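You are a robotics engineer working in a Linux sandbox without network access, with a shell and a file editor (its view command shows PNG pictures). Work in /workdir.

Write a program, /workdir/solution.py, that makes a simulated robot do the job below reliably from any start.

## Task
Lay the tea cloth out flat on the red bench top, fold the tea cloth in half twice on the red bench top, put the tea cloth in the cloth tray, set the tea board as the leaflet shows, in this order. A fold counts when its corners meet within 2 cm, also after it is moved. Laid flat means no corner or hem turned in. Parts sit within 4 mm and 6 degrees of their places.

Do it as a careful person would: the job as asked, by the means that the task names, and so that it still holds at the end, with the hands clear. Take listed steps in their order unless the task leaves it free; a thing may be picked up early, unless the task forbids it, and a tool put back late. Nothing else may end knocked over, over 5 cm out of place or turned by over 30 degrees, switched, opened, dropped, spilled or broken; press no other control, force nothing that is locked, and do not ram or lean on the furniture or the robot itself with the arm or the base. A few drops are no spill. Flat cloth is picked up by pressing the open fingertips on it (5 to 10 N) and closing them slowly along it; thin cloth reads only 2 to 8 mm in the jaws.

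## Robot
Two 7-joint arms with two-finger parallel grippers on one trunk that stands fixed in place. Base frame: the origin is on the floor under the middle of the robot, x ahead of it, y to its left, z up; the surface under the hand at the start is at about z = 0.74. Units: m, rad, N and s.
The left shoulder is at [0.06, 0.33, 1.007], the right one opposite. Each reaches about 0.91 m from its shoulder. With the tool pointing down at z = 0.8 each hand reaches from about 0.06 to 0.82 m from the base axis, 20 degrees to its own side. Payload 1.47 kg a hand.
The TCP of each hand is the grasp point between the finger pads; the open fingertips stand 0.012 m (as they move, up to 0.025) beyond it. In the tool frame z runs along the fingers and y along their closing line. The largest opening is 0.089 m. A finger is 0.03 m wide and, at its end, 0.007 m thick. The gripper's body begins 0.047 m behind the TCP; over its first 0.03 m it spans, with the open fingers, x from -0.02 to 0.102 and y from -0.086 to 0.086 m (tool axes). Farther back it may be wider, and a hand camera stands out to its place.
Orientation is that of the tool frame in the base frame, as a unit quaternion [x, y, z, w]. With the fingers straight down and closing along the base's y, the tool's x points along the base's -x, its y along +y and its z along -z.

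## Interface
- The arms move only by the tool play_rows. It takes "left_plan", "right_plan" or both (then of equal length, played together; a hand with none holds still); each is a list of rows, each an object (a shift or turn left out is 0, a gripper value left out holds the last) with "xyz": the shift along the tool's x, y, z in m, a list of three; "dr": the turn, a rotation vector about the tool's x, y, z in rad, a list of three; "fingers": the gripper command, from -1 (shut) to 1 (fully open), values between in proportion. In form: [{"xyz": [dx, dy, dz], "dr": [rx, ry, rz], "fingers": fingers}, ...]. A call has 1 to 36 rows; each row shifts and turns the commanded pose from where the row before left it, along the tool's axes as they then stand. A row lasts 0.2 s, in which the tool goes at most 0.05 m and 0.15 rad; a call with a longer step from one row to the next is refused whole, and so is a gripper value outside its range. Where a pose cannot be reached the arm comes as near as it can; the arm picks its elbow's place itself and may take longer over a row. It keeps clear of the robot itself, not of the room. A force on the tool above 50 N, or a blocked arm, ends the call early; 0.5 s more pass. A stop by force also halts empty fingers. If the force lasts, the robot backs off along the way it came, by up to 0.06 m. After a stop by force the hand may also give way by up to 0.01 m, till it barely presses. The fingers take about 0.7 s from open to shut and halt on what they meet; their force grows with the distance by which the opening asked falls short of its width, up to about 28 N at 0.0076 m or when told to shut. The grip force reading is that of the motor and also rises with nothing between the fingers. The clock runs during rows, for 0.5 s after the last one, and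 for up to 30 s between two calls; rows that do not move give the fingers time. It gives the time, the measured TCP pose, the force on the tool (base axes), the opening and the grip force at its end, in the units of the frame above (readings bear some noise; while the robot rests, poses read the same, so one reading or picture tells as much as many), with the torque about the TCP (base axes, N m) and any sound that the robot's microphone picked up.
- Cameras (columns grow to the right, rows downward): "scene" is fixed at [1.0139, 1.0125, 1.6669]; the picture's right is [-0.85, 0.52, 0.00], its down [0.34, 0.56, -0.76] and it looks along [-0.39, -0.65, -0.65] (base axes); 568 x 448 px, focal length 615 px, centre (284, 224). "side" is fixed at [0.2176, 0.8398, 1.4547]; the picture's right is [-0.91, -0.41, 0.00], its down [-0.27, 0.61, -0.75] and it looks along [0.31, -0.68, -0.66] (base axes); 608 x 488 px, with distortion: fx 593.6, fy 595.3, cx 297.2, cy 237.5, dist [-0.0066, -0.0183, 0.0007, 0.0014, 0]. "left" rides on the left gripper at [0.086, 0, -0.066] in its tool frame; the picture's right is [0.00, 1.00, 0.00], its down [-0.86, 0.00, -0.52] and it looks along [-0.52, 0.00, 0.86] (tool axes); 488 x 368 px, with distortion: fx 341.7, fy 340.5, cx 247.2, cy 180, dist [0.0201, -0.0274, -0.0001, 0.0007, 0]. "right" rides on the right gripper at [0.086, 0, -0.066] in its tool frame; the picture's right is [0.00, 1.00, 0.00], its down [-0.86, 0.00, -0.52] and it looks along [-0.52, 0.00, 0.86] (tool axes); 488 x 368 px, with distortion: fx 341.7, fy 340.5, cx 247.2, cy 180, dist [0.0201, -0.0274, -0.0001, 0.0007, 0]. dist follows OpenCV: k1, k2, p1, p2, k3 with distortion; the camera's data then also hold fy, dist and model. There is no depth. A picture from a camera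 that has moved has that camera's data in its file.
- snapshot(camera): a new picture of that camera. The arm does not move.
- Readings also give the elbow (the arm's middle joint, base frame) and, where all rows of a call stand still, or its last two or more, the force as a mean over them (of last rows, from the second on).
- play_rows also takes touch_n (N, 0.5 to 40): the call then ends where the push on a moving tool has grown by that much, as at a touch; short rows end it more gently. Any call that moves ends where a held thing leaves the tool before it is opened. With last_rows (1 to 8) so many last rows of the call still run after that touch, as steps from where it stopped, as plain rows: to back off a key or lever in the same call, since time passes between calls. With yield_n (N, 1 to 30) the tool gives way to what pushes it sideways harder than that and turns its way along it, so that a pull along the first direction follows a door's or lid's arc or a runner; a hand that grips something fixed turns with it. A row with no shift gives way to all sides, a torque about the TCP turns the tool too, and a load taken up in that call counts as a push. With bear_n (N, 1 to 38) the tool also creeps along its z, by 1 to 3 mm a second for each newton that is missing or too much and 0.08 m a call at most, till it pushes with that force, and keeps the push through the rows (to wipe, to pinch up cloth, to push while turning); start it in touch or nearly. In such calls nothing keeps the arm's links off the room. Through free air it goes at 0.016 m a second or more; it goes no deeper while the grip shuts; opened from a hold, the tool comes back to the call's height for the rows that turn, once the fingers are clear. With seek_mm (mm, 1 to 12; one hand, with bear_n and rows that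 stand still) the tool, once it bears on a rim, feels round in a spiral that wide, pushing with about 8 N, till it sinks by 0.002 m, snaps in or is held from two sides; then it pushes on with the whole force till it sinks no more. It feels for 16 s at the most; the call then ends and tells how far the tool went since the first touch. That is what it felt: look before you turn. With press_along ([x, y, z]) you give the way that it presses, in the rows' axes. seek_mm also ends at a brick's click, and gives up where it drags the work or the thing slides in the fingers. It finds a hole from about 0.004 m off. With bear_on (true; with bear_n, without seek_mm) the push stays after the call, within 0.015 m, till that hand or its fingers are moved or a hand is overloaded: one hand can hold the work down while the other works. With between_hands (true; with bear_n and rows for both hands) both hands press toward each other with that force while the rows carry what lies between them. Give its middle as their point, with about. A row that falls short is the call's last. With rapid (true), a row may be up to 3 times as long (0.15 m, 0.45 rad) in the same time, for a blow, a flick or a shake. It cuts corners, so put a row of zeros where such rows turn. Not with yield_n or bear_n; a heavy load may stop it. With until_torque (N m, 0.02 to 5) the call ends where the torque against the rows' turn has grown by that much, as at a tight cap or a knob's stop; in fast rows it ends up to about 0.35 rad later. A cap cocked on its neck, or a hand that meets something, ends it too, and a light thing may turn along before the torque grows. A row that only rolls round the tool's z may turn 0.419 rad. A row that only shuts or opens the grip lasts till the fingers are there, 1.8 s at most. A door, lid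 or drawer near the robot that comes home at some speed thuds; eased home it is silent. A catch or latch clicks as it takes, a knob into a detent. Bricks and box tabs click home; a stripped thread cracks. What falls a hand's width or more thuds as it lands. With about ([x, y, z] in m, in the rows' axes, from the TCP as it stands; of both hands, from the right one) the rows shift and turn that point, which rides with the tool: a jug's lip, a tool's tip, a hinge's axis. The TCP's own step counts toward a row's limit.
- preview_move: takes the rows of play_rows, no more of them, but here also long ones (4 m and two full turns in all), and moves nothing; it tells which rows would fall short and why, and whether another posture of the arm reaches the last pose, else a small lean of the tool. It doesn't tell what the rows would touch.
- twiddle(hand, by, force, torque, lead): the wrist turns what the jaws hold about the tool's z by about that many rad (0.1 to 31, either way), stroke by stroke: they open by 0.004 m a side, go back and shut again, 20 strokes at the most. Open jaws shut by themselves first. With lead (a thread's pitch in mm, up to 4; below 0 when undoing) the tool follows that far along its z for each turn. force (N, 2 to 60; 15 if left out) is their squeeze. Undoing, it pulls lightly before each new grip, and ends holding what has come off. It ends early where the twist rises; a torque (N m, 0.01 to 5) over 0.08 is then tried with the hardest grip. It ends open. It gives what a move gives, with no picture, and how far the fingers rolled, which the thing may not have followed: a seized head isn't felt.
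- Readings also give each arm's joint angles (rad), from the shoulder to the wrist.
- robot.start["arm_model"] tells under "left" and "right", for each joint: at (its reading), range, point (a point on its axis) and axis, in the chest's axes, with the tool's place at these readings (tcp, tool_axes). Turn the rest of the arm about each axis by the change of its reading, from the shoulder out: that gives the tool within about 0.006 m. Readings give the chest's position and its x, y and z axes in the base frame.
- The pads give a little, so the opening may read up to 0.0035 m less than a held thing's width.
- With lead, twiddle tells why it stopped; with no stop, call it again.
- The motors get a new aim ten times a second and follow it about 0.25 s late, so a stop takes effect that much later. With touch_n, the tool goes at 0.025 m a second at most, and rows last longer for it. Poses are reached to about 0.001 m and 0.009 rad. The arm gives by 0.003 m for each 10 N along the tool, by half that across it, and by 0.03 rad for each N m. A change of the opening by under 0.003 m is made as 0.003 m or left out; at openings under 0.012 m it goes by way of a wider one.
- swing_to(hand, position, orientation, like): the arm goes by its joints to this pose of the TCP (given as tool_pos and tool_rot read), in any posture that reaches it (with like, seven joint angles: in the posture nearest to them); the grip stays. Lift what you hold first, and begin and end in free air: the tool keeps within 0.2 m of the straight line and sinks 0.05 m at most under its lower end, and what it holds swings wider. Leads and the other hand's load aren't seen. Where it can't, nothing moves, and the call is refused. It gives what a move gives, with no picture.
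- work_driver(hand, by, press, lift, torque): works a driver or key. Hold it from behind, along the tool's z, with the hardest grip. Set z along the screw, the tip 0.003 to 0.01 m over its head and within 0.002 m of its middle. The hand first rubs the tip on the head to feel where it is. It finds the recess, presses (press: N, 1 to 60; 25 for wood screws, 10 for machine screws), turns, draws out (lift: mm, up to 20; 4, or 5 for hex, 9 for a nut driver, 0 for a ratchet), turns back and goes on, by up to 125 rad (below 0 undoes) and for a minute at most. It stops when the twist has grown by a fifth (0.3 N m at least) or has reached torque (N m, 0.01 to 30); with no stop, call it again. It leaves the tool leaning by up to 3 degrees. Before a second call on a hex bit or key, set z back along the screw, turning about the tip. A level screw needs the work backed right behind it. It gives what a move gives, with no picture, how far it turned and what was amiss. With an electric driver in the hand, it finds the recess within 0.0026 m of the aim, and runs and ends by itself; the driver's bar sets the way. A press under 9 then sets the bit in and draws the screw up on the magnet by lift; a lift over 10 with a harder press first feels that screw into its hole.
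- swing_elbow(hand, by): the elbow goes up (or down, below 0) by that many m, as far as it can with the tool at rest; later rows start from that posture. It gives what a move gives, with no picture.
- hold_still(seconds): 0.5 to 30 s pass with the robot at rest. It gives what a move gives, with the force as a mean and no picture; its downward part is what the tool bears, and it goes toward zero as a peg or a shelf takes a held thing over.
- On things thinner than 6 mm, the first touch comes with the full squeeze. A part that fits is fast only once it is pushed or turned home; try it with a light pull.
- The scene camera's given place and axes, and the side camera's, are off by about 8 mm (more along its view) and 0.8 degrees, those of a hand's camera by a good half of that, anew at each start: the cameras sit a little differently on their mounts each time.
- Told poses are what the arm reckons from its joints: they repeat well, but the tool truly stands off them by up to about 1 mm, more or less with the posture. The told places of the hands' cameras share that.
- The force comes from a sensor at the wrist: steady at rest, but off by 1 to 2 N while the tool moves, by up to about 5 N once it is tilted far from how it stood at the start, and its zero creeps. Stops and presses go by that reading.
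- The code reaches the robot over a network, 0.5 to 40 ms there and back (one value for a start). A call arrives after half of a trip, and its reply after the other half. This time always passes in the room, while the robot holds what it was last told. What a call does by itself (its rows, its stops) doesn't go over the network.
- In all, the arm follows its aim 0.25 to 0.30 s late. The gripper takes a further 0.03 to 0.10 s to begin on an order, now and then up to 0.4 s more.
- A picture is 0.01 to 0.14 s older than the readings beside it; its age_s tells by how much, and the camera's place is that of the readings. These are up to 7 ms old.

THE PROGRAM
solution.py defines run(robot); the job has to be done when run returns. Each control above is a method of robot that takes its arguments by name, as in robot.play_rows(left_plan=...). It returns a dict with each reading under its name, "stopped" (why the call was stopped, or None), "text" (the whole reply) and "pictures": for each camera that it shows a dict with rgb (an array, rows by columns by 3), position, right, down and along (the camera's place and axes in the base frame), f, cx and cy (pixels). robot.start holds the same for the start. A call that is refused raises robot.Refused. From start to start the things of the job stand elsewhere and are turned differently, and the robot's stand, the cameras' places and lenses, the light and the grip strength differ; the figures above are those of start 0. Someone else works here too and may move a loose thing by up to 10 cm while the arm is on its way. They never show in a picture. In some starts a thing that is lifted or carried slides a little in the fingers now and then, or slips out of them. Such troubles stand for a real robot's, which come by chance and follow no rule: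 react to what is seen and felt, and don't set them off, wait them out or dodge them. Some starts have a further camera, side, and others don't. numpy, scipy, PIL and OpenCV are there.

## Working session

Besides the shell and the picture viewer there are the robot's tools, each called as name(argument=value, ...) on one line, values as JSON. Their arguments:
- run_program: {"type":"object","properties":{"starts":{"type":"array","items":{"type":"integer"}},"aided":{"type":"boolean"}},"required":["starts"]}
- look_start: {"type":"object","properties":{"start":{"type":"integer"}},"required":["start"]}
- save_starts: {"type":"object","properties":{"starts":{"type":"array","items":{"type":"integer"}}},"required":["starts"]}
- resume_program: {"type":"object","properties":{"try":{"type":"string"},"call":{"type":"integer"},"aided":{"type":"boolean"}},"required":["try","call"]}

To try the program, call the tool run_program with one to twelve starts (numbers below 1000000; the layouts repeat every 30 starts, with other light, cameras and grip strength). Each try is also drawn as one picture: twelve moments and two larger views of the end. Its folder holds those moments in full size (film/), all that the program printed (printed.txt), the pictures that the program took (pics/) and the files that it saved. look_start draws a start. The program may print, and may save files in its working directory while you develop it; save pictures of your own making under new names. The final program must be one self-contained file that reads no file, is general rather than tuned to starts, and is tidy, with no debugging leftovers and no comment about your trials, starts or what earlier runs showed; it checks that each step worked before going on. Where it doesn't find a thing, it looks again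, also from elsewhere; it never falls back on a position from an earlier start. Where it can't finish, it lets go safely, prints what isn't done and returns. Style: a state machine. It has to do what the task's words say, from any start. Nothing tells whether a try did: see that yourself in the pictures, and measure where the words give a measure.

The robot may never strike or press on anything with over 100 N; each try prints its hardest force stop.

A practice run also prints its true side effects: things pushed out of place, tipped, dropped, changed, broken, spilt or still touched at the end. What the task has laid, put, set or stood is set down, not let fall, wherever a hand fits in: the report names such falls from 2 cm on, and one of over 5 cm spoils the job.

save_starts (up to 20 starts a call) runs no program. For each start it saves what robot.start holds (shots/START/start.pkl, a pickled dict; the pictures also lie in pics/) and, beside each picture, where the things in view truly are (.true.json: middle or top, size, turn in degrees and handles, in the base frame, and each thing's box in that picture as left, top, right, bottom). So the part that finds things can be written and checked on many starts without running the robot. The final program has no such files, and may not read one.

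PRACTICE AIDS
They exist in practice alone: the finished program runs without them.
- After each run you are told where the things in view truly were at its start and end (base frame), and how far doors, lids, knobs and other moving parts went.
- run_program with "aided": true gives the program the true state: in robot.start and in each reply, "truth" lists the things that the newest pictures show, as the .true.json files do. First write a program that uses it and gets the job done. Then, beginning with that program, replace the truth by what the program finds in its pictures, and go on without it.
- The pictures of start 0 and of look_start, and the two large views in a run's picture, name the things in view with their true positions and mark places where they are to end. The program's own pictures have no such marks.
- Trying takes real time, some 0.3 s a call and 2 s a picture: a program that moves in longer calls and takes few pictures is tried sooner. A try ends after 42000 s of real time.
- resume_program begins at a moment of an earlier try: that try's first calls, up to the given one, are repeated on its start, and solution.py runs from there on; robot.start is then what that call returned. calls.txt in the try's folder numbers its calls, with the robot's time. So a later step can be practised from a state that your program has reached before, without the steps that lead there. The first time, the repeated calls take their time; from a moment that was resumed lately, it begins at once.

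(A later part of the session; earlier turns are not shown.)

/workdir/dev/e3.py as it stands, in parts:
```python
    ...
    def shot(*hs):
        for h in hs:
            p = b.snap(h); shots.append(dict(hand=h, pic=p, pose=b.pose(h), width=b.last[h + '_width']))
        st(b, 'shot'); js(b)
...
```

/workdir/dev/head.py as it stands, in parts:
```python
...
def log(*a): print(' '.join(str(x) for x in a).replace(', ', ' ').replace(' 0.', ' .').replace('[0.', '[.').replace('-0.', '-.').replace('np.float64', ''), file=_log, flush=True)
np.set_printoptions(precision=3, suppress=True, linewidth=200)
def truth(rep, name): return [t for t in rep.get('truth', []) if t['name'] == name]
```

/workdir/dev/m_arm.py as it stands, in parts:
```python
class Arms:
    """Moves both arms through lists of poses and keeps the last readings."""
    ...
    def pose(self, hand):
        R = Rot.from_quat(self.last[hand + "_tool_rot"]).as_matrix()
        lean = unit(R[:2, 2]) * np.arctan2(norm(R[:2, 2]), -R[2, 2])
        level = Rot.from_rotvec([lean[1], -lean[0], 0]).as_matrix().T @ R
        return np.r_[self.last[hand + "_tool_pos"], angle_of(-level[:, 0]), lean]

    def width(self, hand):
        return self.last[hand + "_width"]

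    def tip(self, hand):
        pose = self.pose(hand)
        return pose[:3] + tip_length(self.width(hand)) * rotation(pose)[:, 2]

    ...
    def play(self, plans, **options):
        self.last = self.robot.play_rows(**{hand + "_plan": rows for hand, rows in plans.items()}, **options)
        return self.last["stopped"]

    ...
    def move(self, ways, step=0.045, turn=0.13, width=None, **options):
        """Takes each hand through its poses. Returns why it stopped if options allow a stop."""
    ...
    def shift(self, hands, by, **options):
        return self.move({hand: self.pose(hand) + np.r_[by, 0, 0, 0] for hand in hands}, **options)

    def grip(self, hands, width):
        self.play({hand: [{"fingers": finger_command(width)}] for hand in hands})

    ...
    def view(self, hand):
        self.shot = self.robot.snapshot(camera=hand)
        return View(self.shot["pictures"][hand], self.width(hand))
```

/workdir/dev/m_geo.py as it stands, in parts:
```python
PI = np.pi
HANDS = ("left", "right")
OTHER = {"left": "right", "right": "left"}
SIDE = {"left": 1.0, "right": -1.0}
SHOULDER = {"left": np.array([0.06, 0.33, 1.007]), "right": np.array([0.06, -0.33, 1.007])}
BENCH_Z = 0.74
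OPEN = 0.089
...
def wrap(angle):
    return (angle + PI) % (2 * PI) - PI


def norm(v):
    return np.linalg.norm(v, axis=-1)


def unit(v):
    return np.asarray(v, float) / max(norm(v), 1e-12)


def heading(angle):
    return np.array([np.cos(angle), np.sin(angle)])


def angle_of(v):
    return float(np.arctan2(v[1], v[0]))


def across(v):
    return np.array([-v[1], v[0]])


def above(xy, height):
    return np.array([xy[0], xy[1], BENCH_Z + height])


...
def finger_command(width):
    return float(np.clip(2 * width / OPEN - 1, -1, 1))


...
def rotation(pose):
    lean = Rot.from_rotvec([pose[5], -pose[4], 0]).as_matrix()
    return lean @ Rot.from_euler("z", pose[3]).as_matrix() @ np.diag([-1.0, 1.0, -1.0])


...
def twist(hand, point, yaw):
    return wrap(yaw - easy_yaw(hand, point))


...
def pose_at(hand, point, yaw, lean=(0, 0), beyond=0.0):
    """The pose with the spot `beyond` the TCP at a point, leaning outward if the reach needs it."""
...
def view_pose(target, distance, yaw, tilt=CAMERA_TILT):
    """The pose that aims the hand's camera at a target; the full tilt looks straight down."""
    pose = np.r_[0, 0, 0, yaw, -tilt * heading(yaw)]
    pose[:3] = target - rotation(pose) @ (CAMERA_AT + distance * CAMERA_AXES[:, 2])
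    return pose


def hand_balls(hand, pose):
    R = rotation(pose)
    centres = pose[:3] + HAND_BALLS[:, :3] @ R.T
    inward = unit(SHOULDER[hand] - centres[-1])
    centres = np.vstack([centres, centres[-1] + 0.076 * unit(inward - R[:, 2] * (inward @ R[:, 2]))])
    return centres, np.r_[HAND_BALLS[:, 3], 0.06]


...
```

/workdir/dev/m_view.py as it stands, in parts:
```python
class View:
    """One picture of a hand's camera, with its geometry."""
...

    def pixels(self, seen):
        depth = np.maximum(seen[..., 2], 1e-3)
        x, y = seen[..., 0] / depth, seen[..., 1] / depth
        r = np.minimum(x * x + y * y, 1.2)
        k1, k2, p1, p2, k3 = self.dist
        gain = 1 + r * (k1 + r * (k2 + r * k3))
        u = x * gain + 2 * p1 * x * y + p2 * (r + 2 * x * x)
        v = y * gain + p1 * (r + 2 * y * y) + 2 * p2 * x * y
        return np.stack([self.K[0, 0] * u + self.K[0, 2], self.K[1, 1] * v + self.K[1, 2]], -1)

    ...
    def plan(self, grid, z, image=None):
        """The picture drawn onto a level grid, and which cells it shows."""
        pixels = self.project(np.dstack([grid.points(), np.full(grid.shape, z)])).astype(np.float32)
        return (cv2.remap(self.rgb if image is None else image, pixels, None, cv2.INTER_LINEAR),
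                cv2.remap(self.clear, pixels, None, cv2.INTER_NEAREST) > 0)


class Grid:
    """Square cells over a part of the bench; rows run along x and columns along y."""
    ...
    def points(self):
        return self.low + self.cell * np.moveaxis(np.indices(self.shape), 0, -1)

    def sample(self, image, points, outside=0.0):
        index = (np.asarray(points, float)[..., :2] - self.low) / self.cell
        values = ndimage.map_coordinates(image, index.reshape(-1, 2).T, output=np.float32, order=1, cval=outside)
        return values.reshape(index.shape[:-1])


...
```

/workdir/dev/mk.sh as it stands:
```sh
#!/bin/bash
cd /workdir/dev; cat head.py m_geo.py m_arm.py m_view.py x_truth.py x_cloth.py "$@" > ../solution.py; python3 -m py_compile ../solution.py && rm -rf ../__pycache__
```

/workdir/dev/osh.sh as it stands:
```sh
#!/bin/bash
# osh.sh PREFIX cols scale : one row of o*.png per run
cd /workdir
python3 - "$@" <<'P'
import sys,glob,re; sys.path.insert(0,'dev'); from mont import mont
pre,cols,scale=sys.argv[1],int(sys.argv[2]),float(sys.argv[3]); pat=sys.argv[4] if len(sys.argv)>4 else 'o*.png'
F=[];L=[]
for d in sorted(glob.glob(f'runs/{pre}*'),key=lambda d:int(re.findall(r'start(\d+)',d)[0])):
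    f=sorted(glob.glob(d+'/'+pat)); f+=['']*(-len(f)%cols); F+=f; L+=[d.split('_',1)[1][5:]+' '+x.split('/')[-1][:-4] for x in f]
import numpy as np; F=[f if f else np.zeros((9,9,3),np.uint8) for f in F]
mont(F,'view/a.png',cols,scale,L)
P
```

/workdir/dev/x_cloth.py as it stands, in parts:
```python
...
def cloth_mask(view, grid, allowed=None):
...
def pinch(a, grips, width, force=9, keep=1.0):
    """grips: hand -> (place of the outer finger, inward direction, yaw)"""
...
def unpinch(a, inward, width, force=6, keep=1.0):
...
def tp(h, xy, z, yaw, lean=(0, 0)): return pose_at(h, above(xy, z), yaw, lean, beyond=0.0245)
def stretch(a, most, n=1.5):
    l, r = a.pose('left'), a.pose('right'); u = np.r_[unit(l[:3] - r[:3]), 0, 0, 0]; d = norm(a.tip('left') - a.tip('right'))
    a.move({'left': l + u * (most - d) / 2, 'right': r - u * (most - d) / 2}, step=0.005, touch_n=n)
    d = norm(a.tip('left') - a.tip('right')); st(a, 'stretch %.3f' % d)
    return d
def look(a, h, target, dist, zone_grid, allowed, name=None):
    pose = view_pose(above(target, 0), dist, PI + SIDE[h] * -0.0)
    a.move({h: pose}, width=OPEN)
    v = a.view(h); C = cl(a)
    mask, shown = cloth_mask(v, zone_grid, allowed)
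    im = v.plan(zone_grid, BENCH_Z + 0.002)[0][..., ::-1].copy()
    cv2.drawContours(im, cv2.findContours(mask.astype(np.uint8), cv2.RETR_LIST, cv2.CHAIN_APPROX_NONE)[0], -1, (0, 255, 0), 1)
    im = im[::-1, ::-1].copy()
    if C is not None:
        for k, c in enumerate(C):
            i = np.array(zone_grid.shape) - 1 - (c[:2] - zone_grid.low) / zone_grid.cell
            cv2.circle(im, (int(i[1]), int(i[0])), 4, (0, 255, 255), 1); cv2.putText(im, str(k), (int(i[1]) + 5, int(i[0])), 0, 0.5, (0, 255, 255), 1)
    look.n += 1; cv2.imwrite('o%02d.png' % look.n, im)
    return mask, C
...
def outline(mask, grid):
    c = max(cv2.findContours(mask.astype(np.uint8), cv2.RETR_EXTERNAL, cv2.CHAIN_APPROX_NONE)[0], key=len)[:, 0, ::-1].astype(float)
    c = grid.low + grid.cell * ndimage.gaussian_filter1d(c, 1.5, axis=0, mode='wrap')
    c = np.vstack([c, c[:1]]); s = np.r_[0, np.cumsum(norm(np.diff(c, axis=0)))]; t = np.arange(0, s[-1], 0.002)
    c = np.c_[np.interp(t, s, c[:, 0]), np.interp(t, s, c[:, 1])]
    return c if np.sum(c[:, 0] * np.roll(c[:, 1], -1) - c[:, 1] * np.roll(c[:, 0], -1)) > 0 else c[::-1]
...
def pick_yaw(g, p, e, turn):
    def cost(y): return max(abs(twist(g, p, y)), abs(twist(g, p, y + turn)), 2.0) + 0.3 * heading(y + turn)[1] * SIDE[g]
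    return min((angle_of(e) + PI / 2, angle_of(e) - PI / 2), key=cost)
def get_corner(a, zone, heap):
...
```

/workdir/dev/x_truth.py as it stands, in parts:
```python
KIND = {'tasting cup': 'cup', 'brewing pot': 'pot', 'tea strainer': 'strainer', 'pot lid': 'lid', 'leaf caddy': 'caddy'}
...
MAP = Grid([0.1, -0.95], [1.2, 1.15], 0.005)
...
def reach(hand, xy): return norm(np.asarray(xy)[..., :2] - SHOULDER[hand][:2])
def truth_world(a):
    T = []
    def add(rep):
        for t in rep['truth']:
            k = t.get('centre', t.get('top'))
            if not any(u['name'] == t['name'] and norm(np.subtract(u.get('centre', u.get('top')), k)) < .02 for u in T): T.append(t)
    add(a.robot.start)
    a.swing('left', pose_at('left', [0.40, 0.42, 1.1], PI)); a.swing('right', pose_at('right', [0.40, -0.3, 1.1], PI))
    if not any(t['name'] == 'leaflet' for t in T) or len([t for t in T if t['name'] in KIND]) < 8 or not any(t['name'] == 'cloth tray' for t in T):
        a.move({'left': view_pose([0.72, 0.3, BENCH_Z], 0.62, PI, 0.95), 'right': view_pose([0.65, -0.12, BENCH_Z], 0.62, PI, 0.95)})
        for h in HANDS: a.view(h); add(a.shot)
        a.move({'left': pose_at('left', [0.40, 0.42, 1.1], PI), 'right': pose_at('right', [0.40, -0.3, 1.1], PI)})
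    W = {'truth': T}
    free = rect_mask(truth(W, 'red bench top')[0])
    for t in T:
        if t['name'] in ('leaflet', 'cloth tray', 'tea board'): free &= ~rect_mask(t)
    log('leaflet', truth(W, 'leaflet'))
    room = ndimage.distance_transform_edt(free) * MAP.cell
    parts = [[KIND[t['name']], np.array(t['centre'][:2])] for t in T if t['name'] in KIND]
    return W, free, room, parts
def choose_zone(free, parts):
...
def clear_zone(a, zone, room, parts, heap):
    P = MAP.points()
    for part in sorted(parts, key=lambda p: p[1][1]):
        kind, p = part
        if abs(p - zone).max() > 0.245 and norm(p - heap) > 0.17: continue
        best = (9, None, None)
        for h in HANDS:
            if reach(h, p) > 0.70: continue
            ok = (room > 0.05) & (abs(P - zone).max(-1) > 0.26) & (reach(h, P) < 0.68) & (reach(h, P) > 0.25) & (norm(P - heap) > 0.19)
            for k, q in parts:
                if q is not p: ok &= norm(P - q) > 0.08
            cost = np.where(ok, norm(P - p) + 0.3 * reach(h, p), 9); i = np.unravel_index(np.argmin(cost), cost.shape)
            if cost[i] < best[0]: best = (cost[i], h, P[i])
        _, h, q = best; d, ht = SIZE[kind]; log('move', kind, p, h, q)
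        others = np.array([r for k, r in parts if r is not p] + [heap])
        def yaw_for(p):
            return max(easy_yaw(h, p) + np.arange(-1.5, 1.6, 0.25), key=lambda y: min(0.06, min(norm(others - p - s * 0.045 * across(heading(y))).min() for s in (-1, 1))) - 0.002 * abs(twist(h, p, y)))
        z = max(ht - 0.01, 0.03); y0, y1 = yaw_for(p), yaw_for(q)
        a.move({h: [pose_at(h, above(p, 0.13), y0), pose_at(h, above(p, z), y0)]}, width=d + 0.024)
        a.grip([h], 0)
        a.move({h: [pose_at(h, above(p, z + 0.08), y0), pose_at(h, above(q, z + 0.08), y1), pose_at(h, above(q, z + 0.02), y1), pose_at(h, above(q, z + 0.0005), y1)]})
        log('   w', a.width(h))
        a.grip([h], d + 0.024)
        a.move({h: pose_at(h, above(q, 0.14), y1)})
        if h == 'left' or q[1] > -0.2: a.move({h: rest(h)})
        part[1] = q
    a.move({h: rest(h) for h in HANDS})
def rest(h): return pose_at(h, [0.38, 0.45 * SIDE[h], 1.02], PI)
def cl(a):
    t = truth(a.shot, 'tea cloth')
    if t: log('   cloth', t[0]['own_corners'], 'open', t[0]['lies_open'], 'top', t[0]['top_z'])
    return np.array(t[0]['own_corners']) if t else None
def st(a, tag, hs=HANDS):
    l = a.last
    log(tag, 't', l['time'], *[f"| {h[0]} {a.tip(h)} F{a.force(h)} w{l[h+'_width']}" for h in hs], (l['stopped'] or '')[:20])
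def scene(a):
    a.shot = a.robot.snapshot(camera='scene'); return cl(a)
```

```bash
cd /workdir; for d in runs/014_*; do echo == $d; grep -v -E "^(leaflet|move|   w|   cloth|ridge|air|held)" $d/log.txt | cut -c1-150; grep cloth $d/log.txt | tail -1; done; dev/osh.sh 014 4 0.8
```

```text
== runs/014_start14
zone [.49 .  ] .21
q z + .08) y1) pose_at(h above(q z + .02) y1) pose_at(h above(q z + .0005) y1)]})
    ~~~~~~^^^^^^^^^^^^^^^^^^^^^^^^^^^^^^^^^^^^^^^^^^^^^^^^^^^^^^^^^^^^^^^^^^^^^^^^^^^^^^^^^^^^^^^^^^^^^^^^^^^^^^^^^^^^^^^^^^^^^^^^^^^^^^^^^^^^^^^^^^^^
  File "solution.py" line 174 in move
    raise Trouble("a move was stopped: " + str(stopped))
<run_path>.Trouble: a move was stopped: stopped in row 5 (right hand): the held thing left the tool; the commanded pose is now the measured one

== runs/014_start18
zone [ .535 -.035] .155
L .18268138930015698 dists [.205 .116 .066 .166]
L .365182287010699 dists [.006 .244 .373 .239]
tip [.709 .044] r .3756986939201781 edges [(3.06 .048) (-1.77 .13)] angle 83.25173706146532
pinch t 89.8 | l [ .678 -.065  .741] F[-.6  2.2 10. ] w0.0022 
stretch .359 t 98.7 | l [.708 .145 1.061] F[ .2 -1.6 -.1] w0.0022 | r [ .712 -.214  1.059] F[ .   1.9 -.1] w0.0022 stopped in row 12 (l
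tip [ .573 -.022] r .2452338201036668 edges [(2.13 .04) (-2.39 .196)] angle 101.01195242197906
pinch t 120.2 | l [ .518 -.057  .742] F[1.9 1.4 9. ] w0.0033 
stretch .202 t 128.5 | l [.71  .066 1.061] F[-.3 -1.3  .1] w0.003 | r [ .709 -.136  1.06 ] F[-.1  1.7 -.2] w0.0022 stopped in row 6 (le
unpinch t 139.1 | l [.427 .087 .743] F[-.4 -1.7  4.9] w0.054 
   cloth [[.436 -.134 .742] [.416 .148 .745] [.609 .133 .759] [.449 .122 .746]] open .36 top .773
== runs/014_start20
zone [.535 .02 ] .21
(q z + .08) y1) pose_at(h above(q z + .02) y1) pose_at(h above(q z + .0005) y1)]})
    ~~~~~~^^^^^^^^^^^^^^^^^^^^^^^^^^^^^^^^^^^^^^^^^^^^^^^^^^^^^^^^^^^^^^^^^^^^^^^^^^^^^^^^^^^^^^^^^^^^^^^^^^^^^^^^^^^^^^^^^^^^^^^^^^^^^^^^^^^^^^^^^^^^
  File "solution.py" line 174 in move
    raise Trouble("a move was stopped: " + str(stopped))
<run_path>.Trouble: a move was stopped: stopped in row 5 (left hand): the held thing left the tool; the commanded pose is now the measured one

== runs/014_start54
zone [.49  .055] .21
L .1477221790508365 dists [.112 .17  .085 .109]
L .15802222811774924 dists [.113 .173 .085 .109]
L .3299478576491327 dists [.185 .01  .256 .333]
tip [.588 .036] r .30631990356183175 edges [(2.71 .13) (-2.01 .078)] angle 89.54486781546642
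pinch t 101.5 | l [.485 .068 .742] F[ 1.9 -.5  9.2] w0.0033 
stretch .338 t 110.7 | l [.612 .223 1.058] F[ .  -.6 -.2] w0.0033 | r [ .61  -.115  1.06 ] F[ .1  .9 -.2] w0.002 stopped in row 15 (r
tip [.54  .046] r .26974596468594453 edges [(2.21 .192) (-2.51 .242)] angle 89.28511042791827
pinch t 132.1 | l [.481 .018 .742] F[1.3 1.8 8. ] w0.0033 
stretch .229 t 139.6 | l [.611 .169 1.059] F[ .  -1.  -.4] w0.0029 | r [ .609 -.06   1.062] F[.3 1.  .4] w0.002 stopped in row 7 (ri
unpinch t 150.3 | l [.322 .193 .745] F[-.4  .3 -.4] w0.0537 
   cloth [[.508 -.084 .741] [.298 -.066 .744] [.337 .16 .747] [.528 .209 .741]] open .83 top .769
== runs/014_start58
zone [.49 .  ] .21
L .21385609599187594 dists [.217 .208 .161 .146]
L .2400780408612354 dists [.022 .035 .224 .243]
L .2357001407589432 dists [.22  .24  .028 .013]
L .382499968346512 dists [.275 .002 .25  .383]
tip [.638 .043] r .3787043175911826 edges [(2.73 .16) (-1.98 .14)] angle 90.14683993510941
pinch t 161.0 | l [.536 .073 .742] F[ 2.1 -1.2  9.1] w0.0028 
stretch .368 t 168.8 | l [.609 .184 1.06 ] F[-.6 -1.1 -.5] w0.0028 | r [ .61  -.184  1.06 ] F[ .1  1.2 -.6] w0.0018 stopped in row 11 (r
tip [ .516 -.033] r .24563554374874988 edges [(2.08 .186) (-2.6 .228)] angle 91.7469443684923
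pinch t 191.4 | l [ .455 -.056  .742] F[1.9 1.1 8.3] w0.0032 
stretch .236 t 199.6 | l [.612 .118 1.06 ] F[-.9 -.2 -.3] w0.0028 | r [ .609 -.118  1.06 ] F[ .   .4 -.1] w0.0018 stopped in row 10 (r
unpinch t 209.8 | l [.325 .139 .745] F[-.3  .1  .1] w0.0536 
   cloth [[.49 .011 .741] [.26 -.073 .771] [.341 .15 .743] [.538 .142 .741]] open .59 top .771
== runs/014_start8
zone [ .48  -.025] .21
L .1743750757220166 dists [.175 .09  .061 .132]
L .3361299770413616 dists [.018 .227 .35  .198]
tip [.543 .078] r .34914287811213734 edges [(-3.02 .09) (-1.52 .16)] angle 85.65573612649779
pinch t 86.6 | l [ .536 -.034  .741] F[-.3  2.5  8.8] w0.005 
stretch .325 t 94.3 | l [.599 .138 1.06 ] F[-.1 -1.   .1] w0.0025 | r [ .6   -.187  1.059] F[-.2  .7  .1] w0.0014 stopped in row 10 (l
tip [ .469 -.061] r .20119358913176938 edges [(2.0 .11) (-2.59 .196)] angle 97.1778582583165
pinch t 114.0 | l [ .409 -.084  .742] F[2.1 .8 7.8] w0.0029 
stretch .201 t 121.0 | l [.6   .075 1.06 ] F[ .1 -.5 -.1] w0.0029 | r [ .6   -.125  1.06 ] F[-.1  .2  .3] w0.0014 stopped in row 7 (le
unpinch t 130.1 | l [.316 .095 .742] F[-.4 -1.9  4.7] w0.0544 
   cloth [[.302 -.102 .742] [.458 .006 .741] [.524 .105 .741] [.33 .108 .743]] open .54 top .772
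```

View /workdir/view/a.png

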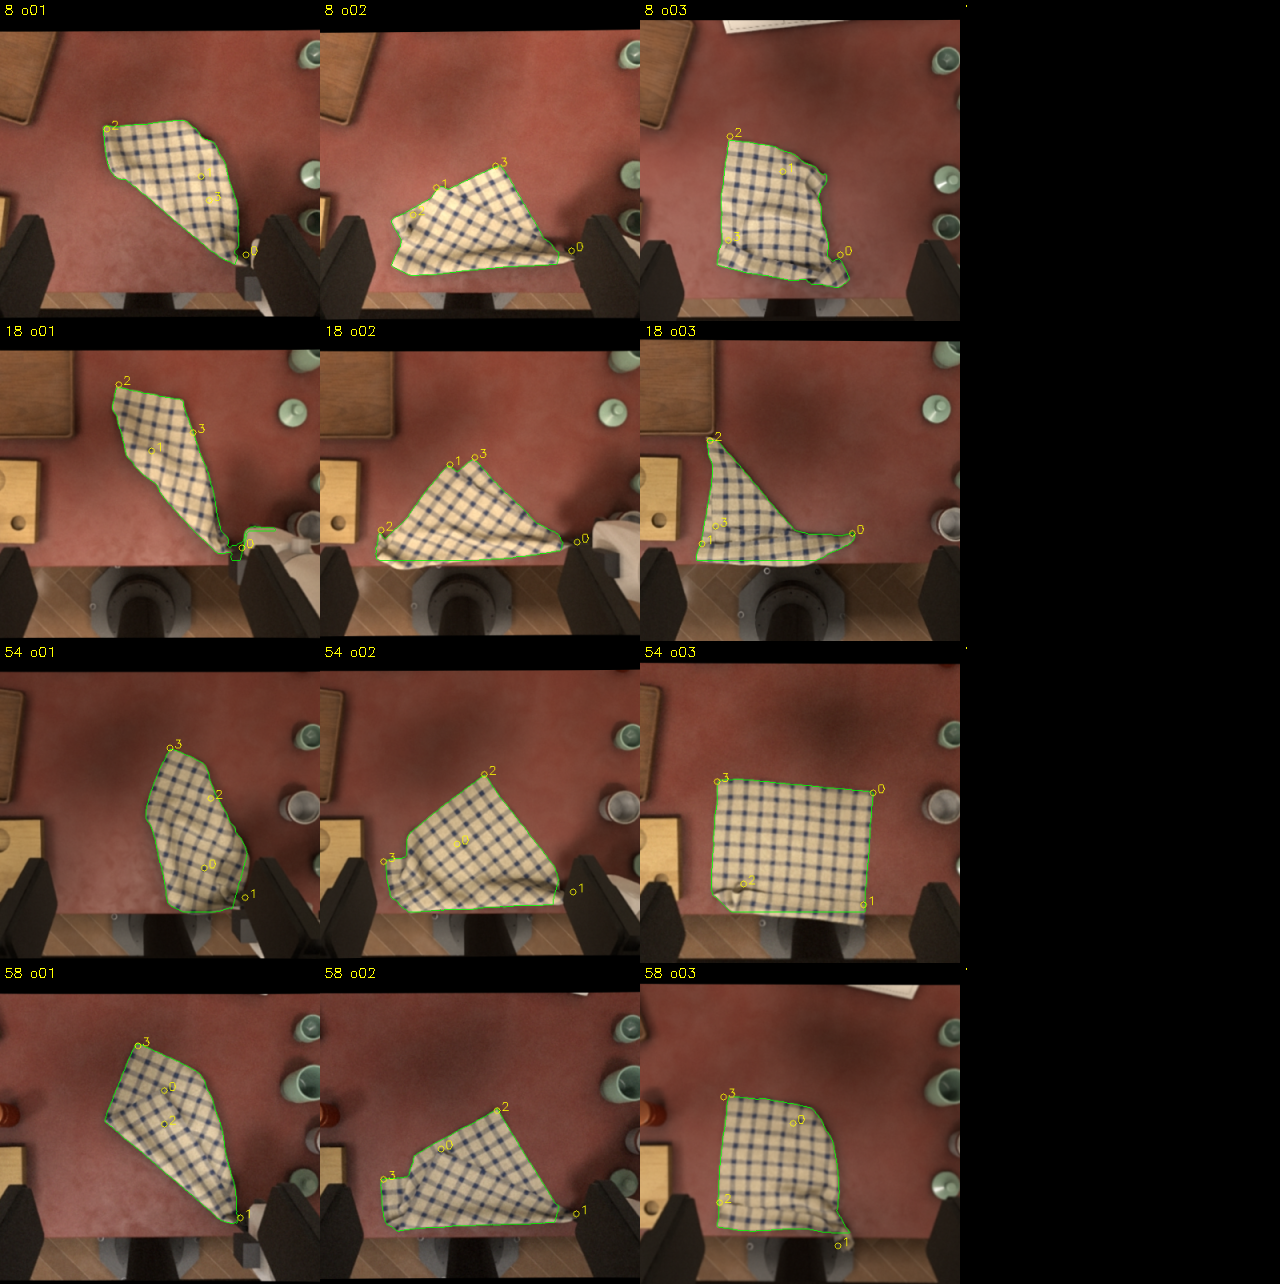

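```bash
cd /workdir
python3 - <<'E'
import re
s=open('/workdir/dev/m_view.py').read()
s=s.replace('''    def pixels(self, seen):''','''    def hide(self, centres, radii):
        """Marks what lies behind these balls as not shown."""
        seen = (centres - self.eye) @ self.axes
        for spot, pixel, radius in zip(seen, self.pixels(seen), radii):
            if spot[2] > 0.03 and norm(spot[:2]) < 1.1 * spot[2] + radius:
                size = self.K[0, 0] * radius * norm(spot) / spot[2] ** 2
                cv2.circle(self.clear, tuple(int(v) for v in pixel), int(size), 0, -1)

    def pixels(self, seen):''')
open('/workdir/dev/m_view.py','w').write(s)
s=open('/workdir/dev/m_arm.py').read()
s=s.replace('''        return View(self.shot["pictures"][hand], self.width(hand))
''','''        view = View(self.shot["pictures"][hand], self.width(hand))
        view.hide(*self.balls(OTHER[hand]))
        return view

    def balls(self, hand):
        """Balls that cover an arm as it stands."""
        centres, radii = hand_balls(hand, self.pose(hand))
        elbow = np.array(self.last[hand + "_elbow"])
        links = np.vstack([np.linspace(centres[-1], elbow, 7)[1:], np.linspace(elbow, SHOULDER[hand], 5)[1:]])
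        return np.vstack([centres, links]), np.r_[radii, np.full(len(links), 0.065)]

    def clearance(self, hand, pose):
        """The gap that a hand would have to the other arm."""
        (a, ra), (b, rb) = hand_balls(hand, pose), self.balls(OTHER[hand])
        return (norm(a[:, None] - b[None]) - ra[:, None] - rb[None]).min()
''')
open('/workdir/dev/m_arm.py','w').write(s)
s=open('/workdir/dev/x_truth.py').read()
s=s.replace("""        a.move({h: [pose_at(h, above(p, z + 0.08), y0), pose_at(h, above(q, z + 0.08), y1), pose_at(h, above(q, z + 0.02), y1), pose_at(h, above(q, z + 0.0005), y1)]})
        log('   w', a.width(h))""","""        w0 = a.width(h)
        try: a.move({h: [pose_at(h, above(p, z + 0.07), y0), pose_at(h, above(q, z + 0.07), y1), pose_at(h, above(q, z + 0.02), y1), pose_at(h, above(q, z + 0.0005), y1)]})
        except Trouble as e:
            log('SLIP', w0, e, a.pose(h)); a.move({h: view_pose(above(p, 0), 0.3, PI)}, width=OPEN); a.view(h)
            t = min((t for t in a.shot['truth'] if KIND.get(t['name']) == kind), key=lambda t: norm(np.array(t['centre'][:2]) - p)); log(t)
            part[1] = np.array(t['centre'][:2]); return clear_zone(a, zone, room, parts, heap)
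        log('   w', a.width(h))""")
open('/workdir/dev/x_truth.py','w').write(s)
E
cat >> dev/x_cloth.py <<'E'
def find_corners(c, grid, shown):
    """right-angled corners of an outline: (point, [(direction, straight length)] * 2, angle)"""
    ahead, behind = np.roll(c, -9, 0) - c, np.roll(c, 9, 0) - c
    bend = np.arctan2(ahead[:, 0] * behind[:, 1] - ahead[:, 1] * behind[:, 0], (ahead * behind).sum(1)) % (2 * PI)
    room = ndimage.distance_transform_edt(shown) * grid.cell
    out = []
    for i in np.flatnonzero((bend == ndimage.minimum_filter1d(bend, 15, mode='wrap')) & (bend < 2.3)):
        if grid.sample(room, c[i]) < 0.01: continue
        lines = []
        for way in (1, -1):
            pts = c[(i + way * np.arange(0, 160)) % len(c)]; n = 10
            for k in range(11, 160):
                if abs((pts[3:k] - pts[3]) @ across(unit(pts[k] - pts[3]))).max() > 0.003 + 0.025 * k * 0.002: break
                n = k
            q = pts[3:min(n, 36)]; e = np.linalg.svd(q - q.mean(0))[2][0]; e = e * np.sign(e @ (q[-1] - q[0]))
            lines.append((q.mean(0), e, n * 0.002))
        (p, e, l), (q, f, m) = lines
        angle = np.arccos(e @ f)
        if not 0.5 < angle < 2.3: continue
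        t = np.linalg.solve(np.c_[e, -f], q - p)[0]; x = p + t * e
        out.append((x if norm(x - c[i]) < 0.008 else c[i], [(e, l), (f, m)], angle))
    return out
def see(a, g, target, dist, G, allowed):
    a.move({g: view_pose(above(target, 0), dist, PI)}, width=OPEN)
    v = a.view(g); C = cl(a)
    mask, shown = cloth_mask(v, G, allowed); c = outline(mask, G); K = find_corners(c, G, shown)
    im = v.plan(G, BENCH_Z + 0.002)[0][::-1, ::-1, ::-1].copy()
    def px(p): return tuple(np.round(np.array(G.shape) - 1 - (p[:2] - G.low) / G.cell).astype(int)[::-1].tolist())
    for x, E, ang in K:
        for e, l in E: cv2.line(im, px(x), px(x + e * l), (0, 255, 0) if abs(ang - PI / 2) < 0.22 else (255, 128, 0), 1)
    if C is not None:
        for k, q in enumerate(C): cv2.circle(im, px(q), 4, (0, 255, 255), 1); cv2.putText(im, str(k), px(q + 0.005), 0, 0.5, (0, 255, 255), 1)
        cv2.putText(im, 'open %.2f top %.3f' % (truth(a.shot, 'tea cloth')[0]['lies_open'], truth(a.shot, 'tea cloth')[0]['top_z']), (5, 390), 0, 0.6, (0, 255, 255), 1)
    look.n += 1; cv2.imwrite('o%02d.png' % look.n, im)
    return mask, c, K, C
def rect_of(c):
    """corners of the rectangle that the outline's four sides make"""
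    box = cv2.boxPoints(cv2.minAreaRect((c * 1000).astype(np.float32))) / 1000
    lines = []
    for i in range(4):
        p, q = box[i], box[(i + 1) % 4]; e = unit(q - p); t = (c - p) @ e / norm(q - p); d = abs((c - p) @ across(e))
        pts = c[(t > 0.1) & (t < 0.9) & (d < 0.03)]
        if len(pts) < 10: pts = np.array([p, q])
        lines.append((pts.mean(0), np.linalg.svd(pts - pts.mean(0))[2][0]))
    return np.array([p + np.linalg.solve(np.c_[e, -f], q - p)[0] * e for (p, e), (q, f) in zip(lines[-1:] + lines[:-1], lines)])
def pinch_hem(a, g, x, e, n, width, start=0.008):
    h = OTHER[g]; p = x + e * start + n * 0.014
    turn = wrap(PI / 2 - angle_of(SIDE[g] * (p + e * width - a.tip(h)[:2])))
    y = pick_yaw(g, p, e, turn)
    log('  gap', a.clearance(g, tp(g, p + e * width / 2, 0, y)), 'reach', reach(g, p + e * width / 2), 'twist', twist(g, p, y), twist(g, p, y + turn))
    return pinch(a, {g: (p, e, y)}, width), turn
def lay_pair(a, turn, yaws, b, x_end, y_mid, z_end, length, lean=0.2, most=0.42):
    """b: +1 trails away from the robot"""
    span = np.clip(norm(a.tip('left') - a.tip('right')) - 0.02, 0.15, 0.3)
    def both(x, z, s, l=lean): return {k: tp(k, [x, y_mid + SIDE[k] * s / 2], z, yaws[k], [0, -SIDE[k] * l]) for k in HANDS}
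    x0 = x_end + b * (length + 0.03); top = length + 0.03
    xs = np.clip(x0, 0.33, 0.62)
    mid = (a.tip('left') + a.tip('right'))[:2] / 2; t = unit(a.tip('left')[:2] - a.tip('right')[:2])
    ways = {k: [] for k in HANDS}
    for f in (0.0, 0.33, 0.67, 1.0):
        for k in HANDS:
            centre = mid + f * (np.array([xs, y_mid]) - mid)
            y = a.pose(k)[3] + f * (yaws[k] - a.pose(k)[3] + 2 * PI * np.round((a.pose(k)[3] + turn - yaws[k]) / (2 * PI)))
            d = heading(angle_of(t) + f * turn)
            ways[k].append(tp(k, centre + SIDE[k] * d * span / 2, 0.2 + min(1, 3 * f) * (top + 0.02 - 0.2), y, -SIDE[k] * lean * d))
    a.move(ways, step=0.035)
    span = stretch(a, most) - 0.005
    a.move({k: [both(x0, top, span)[k], both(x_end + b * 0.03, z_end + 0.025, span, lean / 2)[k], both(x_end, z_end, span, 0)[k]] for k in HANDS}, step=0.03)
    return span
def unpinch2(a, inward, width, force=6, keep=1.0):
    a.move({h: a.pose(h) + [0, 0, BENCH_Z + 0.002 - a.tip(h)[2], 0, 0, 0] for h in inward}, step=0.01)
    plans = {}
    for h, d in inward.items():
        R = rotation(a.pose(h)); plans[h] = [{}] * 3; w0 = 0.003
        for w in np.arange(0.012, width + 0.001, 0.006):
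            plans[h].append({'fingers': finger_command(w), 'xyz': (R.T @ np.r_[d, 0] * keep * (w0 - w) / 2).tolist()}); w0 = w
        plans[h] += [{}]
    a.play(plans, bear_n=force); st(a, 'unpinch', inward)
    a.shift(inward, [0, 0, 0.05], step=0.025)
def away(a, hs): a.move({k: [a.pose(k) + [0, 0, 0.1, 0, 0, 0], rest(k)] for k in hs})
def unfold(a, h, zone, x0, G, allowed):
    g = OTHER[h]; out = -SIDE[h] * PI / 2
    end = np.array([max(x0 - 0.03, 0.27), zone[1] + SIDE[h] * 0.15]); u = unit([1, -SIDE[h] * 0.55])
    a.move({h: tp(h, end + u * 0.40, 0.41, out), g: rest(g)})
    a.move({h: [tp(h, end + u * 0.05, 0.075, out), tp(h, end, 0.05, out)]}, step=0.03)
    mask, c, K, C = see(a, g, zone + [-0.03, -SIDE[h] * 0.03], 0.5, G, allowed)
    x, E, ang = max(K, key=lambda k: k[0] @ u); (e, l), (n, m) = sorted(E, key=lambda x: -x[1]); log('kite', x, l, m, np.degrees(ang))
    ok, turn = pinch_hem(a, g, x, e, unit(n - e * (n @ e)), 0.07, 0.008 + np.clip(l - 0.085, 0, 0.045))
    if not ok: return
    lay_pair(a, turn, {h: out, g: a.pose(g)[3] + turn}, 1, max(x0 + 0.01, 0.3), zone[1], 0.02, 0.25)
    a.grip([g], 0.05); away(a, [g])
    mask, c, K, C = see(a, g, zone + [-0.03, -SIDE[h] * 0.03], 0.5, G, allowed); A = a.tip(h)[:2]
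    x, E, ang = max(K, key=lambda k: k[0][0]); (e, l), (n, m) = sorted(E, key=lambda k: -k[0] @ unit(A - x)); log('D', x, l, m, np.degrees(ang))
    if m < 0.07:
        a.move({h: tp(h, zone, 0.42, out), g: rest(g)}); return 'again'
    ok, turn = pinch_hem(a, g, x, e, n, 0.055)
    if not ok: return
    inward_g = angle_of(e) - a.pose(g)[3]
    lay_pair(a, turn, {h: out, g: a.pose(g)[3] + turn}, -1, x0 + 0.33, zone[1] - SIDE[g] * 0.05, 0.02, 0.29)
    a.grip([h], 0.05); away(a, [h])
    h, g = g, h
    mask, c, K, C = see(a, g, zone + [-0.05, -SIDE[h] * 0.03], 0.5, G, allowed); A = a.tip(h)[:2]
    x, E, ang = min(K, key=lambda k: norm(k[0] - (A + [-0.28, SIDE[h] * 0.06]))); (n, m), (e, l) = sorted(E, key=lambda k: -k[0] @ unit(A - x)); log('C', x, l, m, np.degrees(ang))
    ok, turn = pinch_hem(a, g, x, e, n, 0.055)
    if not ok: return
    # both closing lines end along x
    yaws = {k: a.pose(k)[3] + wrap(-(a.pose(k)[3] + inward_g if k == h else angle_of(e))) for k in HANDS}
    lay_pair(a, turn, yaws, 1, zone[0] - 0.15 + 0.065, zone[1], 0.012, 0.235, most=0.3)
    scene(a)
    unpinch2(a, {k: np.array([1.0, 0]) for k in HANDS}, 0.06); away(a, HANDS)
    return 'laid'
def release_fold(a, hs, trail, lean):
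    a.grip(hs, 0.016)
    a.move({k: a.pose(k) - np.r_[rotation(a.pose(k))[:, 2] * 0.05, 0, 0, 0] for k in hs}, step=0.015)
def fold1(a, Q, zone, lean=0.6):
    mids = (Q + np.roll(Q, 1, 0)) / 2; centre = Q.mean(0)
    L, R = mids[np.argmax(mids[:, 1])], mids[np.argmin(mids[:, 1])]; t = unit(L - R); e = -across(t); w = 0.06
    P = {'left': L - 0.016 * t, 'right': R + 0.016 * t}; span = norm(P['left'] - P['right'])
    if not pinch(a, {k: (P[k] - e * (w / 2 + 0.0035), e, angle_of(-SIDE[k] * t)) for k in HANDS}, w, keep=0): return False
    def both(x, z, l=0): return {k: tp(k, [x, zone[1] + SIDE[k] * span / 2], z, -SIDE[k] * PI / 2, [l, 0]) for k in HANDS}
    end = zone[0] - 0.05
    a.move({k: [tp(k, a.tip(k), 0.15, a.pose(k)[3]), both(end + 0.17, 0.145)[k]] for k in HANDS}, step=0.03); scene(a)
    a.move({k: [both(end + 0.04, 0.03, lean / 2)[k], both(end, 0.012, lean)[k]] for k in HANDS}, step=0.02)
    release_fold(a, HANDS, e, lean); away(a, HANDS); return True
def fold2(a, Q, zone, lean=0.6, h='left'):
    centre = Q.mean(0); sides = Q - np.roll(Q, 1, 0); e = unit(sides[np.argmax(norm(sides))]); e = e * np.sign(-e[1]); w = 0.06
    yaw = pick_yaw(h, centre, e, 0)
    if not pinch(a, {h: (centre - e * (w / 2 + 0.0035), e, yaw)}, w, keep=0): return False
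    end = centre - e * 0.06
    a.move({h: [tp(h, centre, 0.15, yaw), tp(h, end + e * 0.17, 0.15, yaw)]}, step=0.03); scene(a)
    a.move({h: [tp(h, end + e * 0.04, 0.035, yaw, e * lean / 2), tp(h, end, 0.015, yaw, e * lean)]}, step=0.02)
    release_fold(a, [h], e, lean); away(a, [h]); return True
def setup(a, clear=True):
    W, free, room, parts = truth_world(a)
    zone, half = choose_zone(free, parts)
    heap = np.array(truth(W, 'tea cloth')[0]['centre'][:2]); x0 = truth(W, 'red bench top')[0]['top'][0] - 0.395
    if clear: clear_zone(a, zone, room, parts, heap)
    G = Grid(zone - 0.3, zone + 0.3, 0.0015)
    allowed = MAP.sample(room, G.points()) > 0.004
    for k, p in parts: allowed &= norm(G.points() - p) > 0.05
    pickle.dump((W, zone, heap, x0, G.low, allowed, parts), open('world.pkl', 'wb'))
    return W, zone, heap, x0, G, allowed
E
cat > dev/e10.py <<'E'
def go(robot):
    a = Arms(robot)
    W, zone, heap, x0, G, allowed = setup(a)
    h = get_corner(a, zone, heap)
    for k in range(2):
        r = unfold(a, h, zone, x0, G, allowed)
        if r != 'again': break
    if r != 'laid': return
    mask, c, K, C = see(a, 'right', zone - [0.03, 0], 0.55, G, allowed); a.move({'right': rest('right')})
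    Q = rect_of(c); log('flat', norm(Q - np.roll(Q, 1, 0)), mask.sum() * G.cell ** 2, 'miss', [norm(C[:, :2] - q).min().round(4) for q in Q])
    if mask.sum() * G.cell ** 2 < 0.08: return
    if not fold1(a, Q, zone): return
    mask, c, K, C = see(a, 'left', zone - [0.03, 0], 0.45, G, allowed)
    Q = rect_of(c); log('fold1', norm(Q - np.roll(Q, 1, 0)), C)
    if not fold2(a, Q, zone): return
    mask, c, K, C = see(a, 'left', zone - [0.03, 0], 0.4, G, allowed)
    Q = rect_of(c); log('fold2', norm(Q - np.roll(Q, 1, 0)), C)
E
dev/mk.sh e10.py
```

```text
(no output)
```

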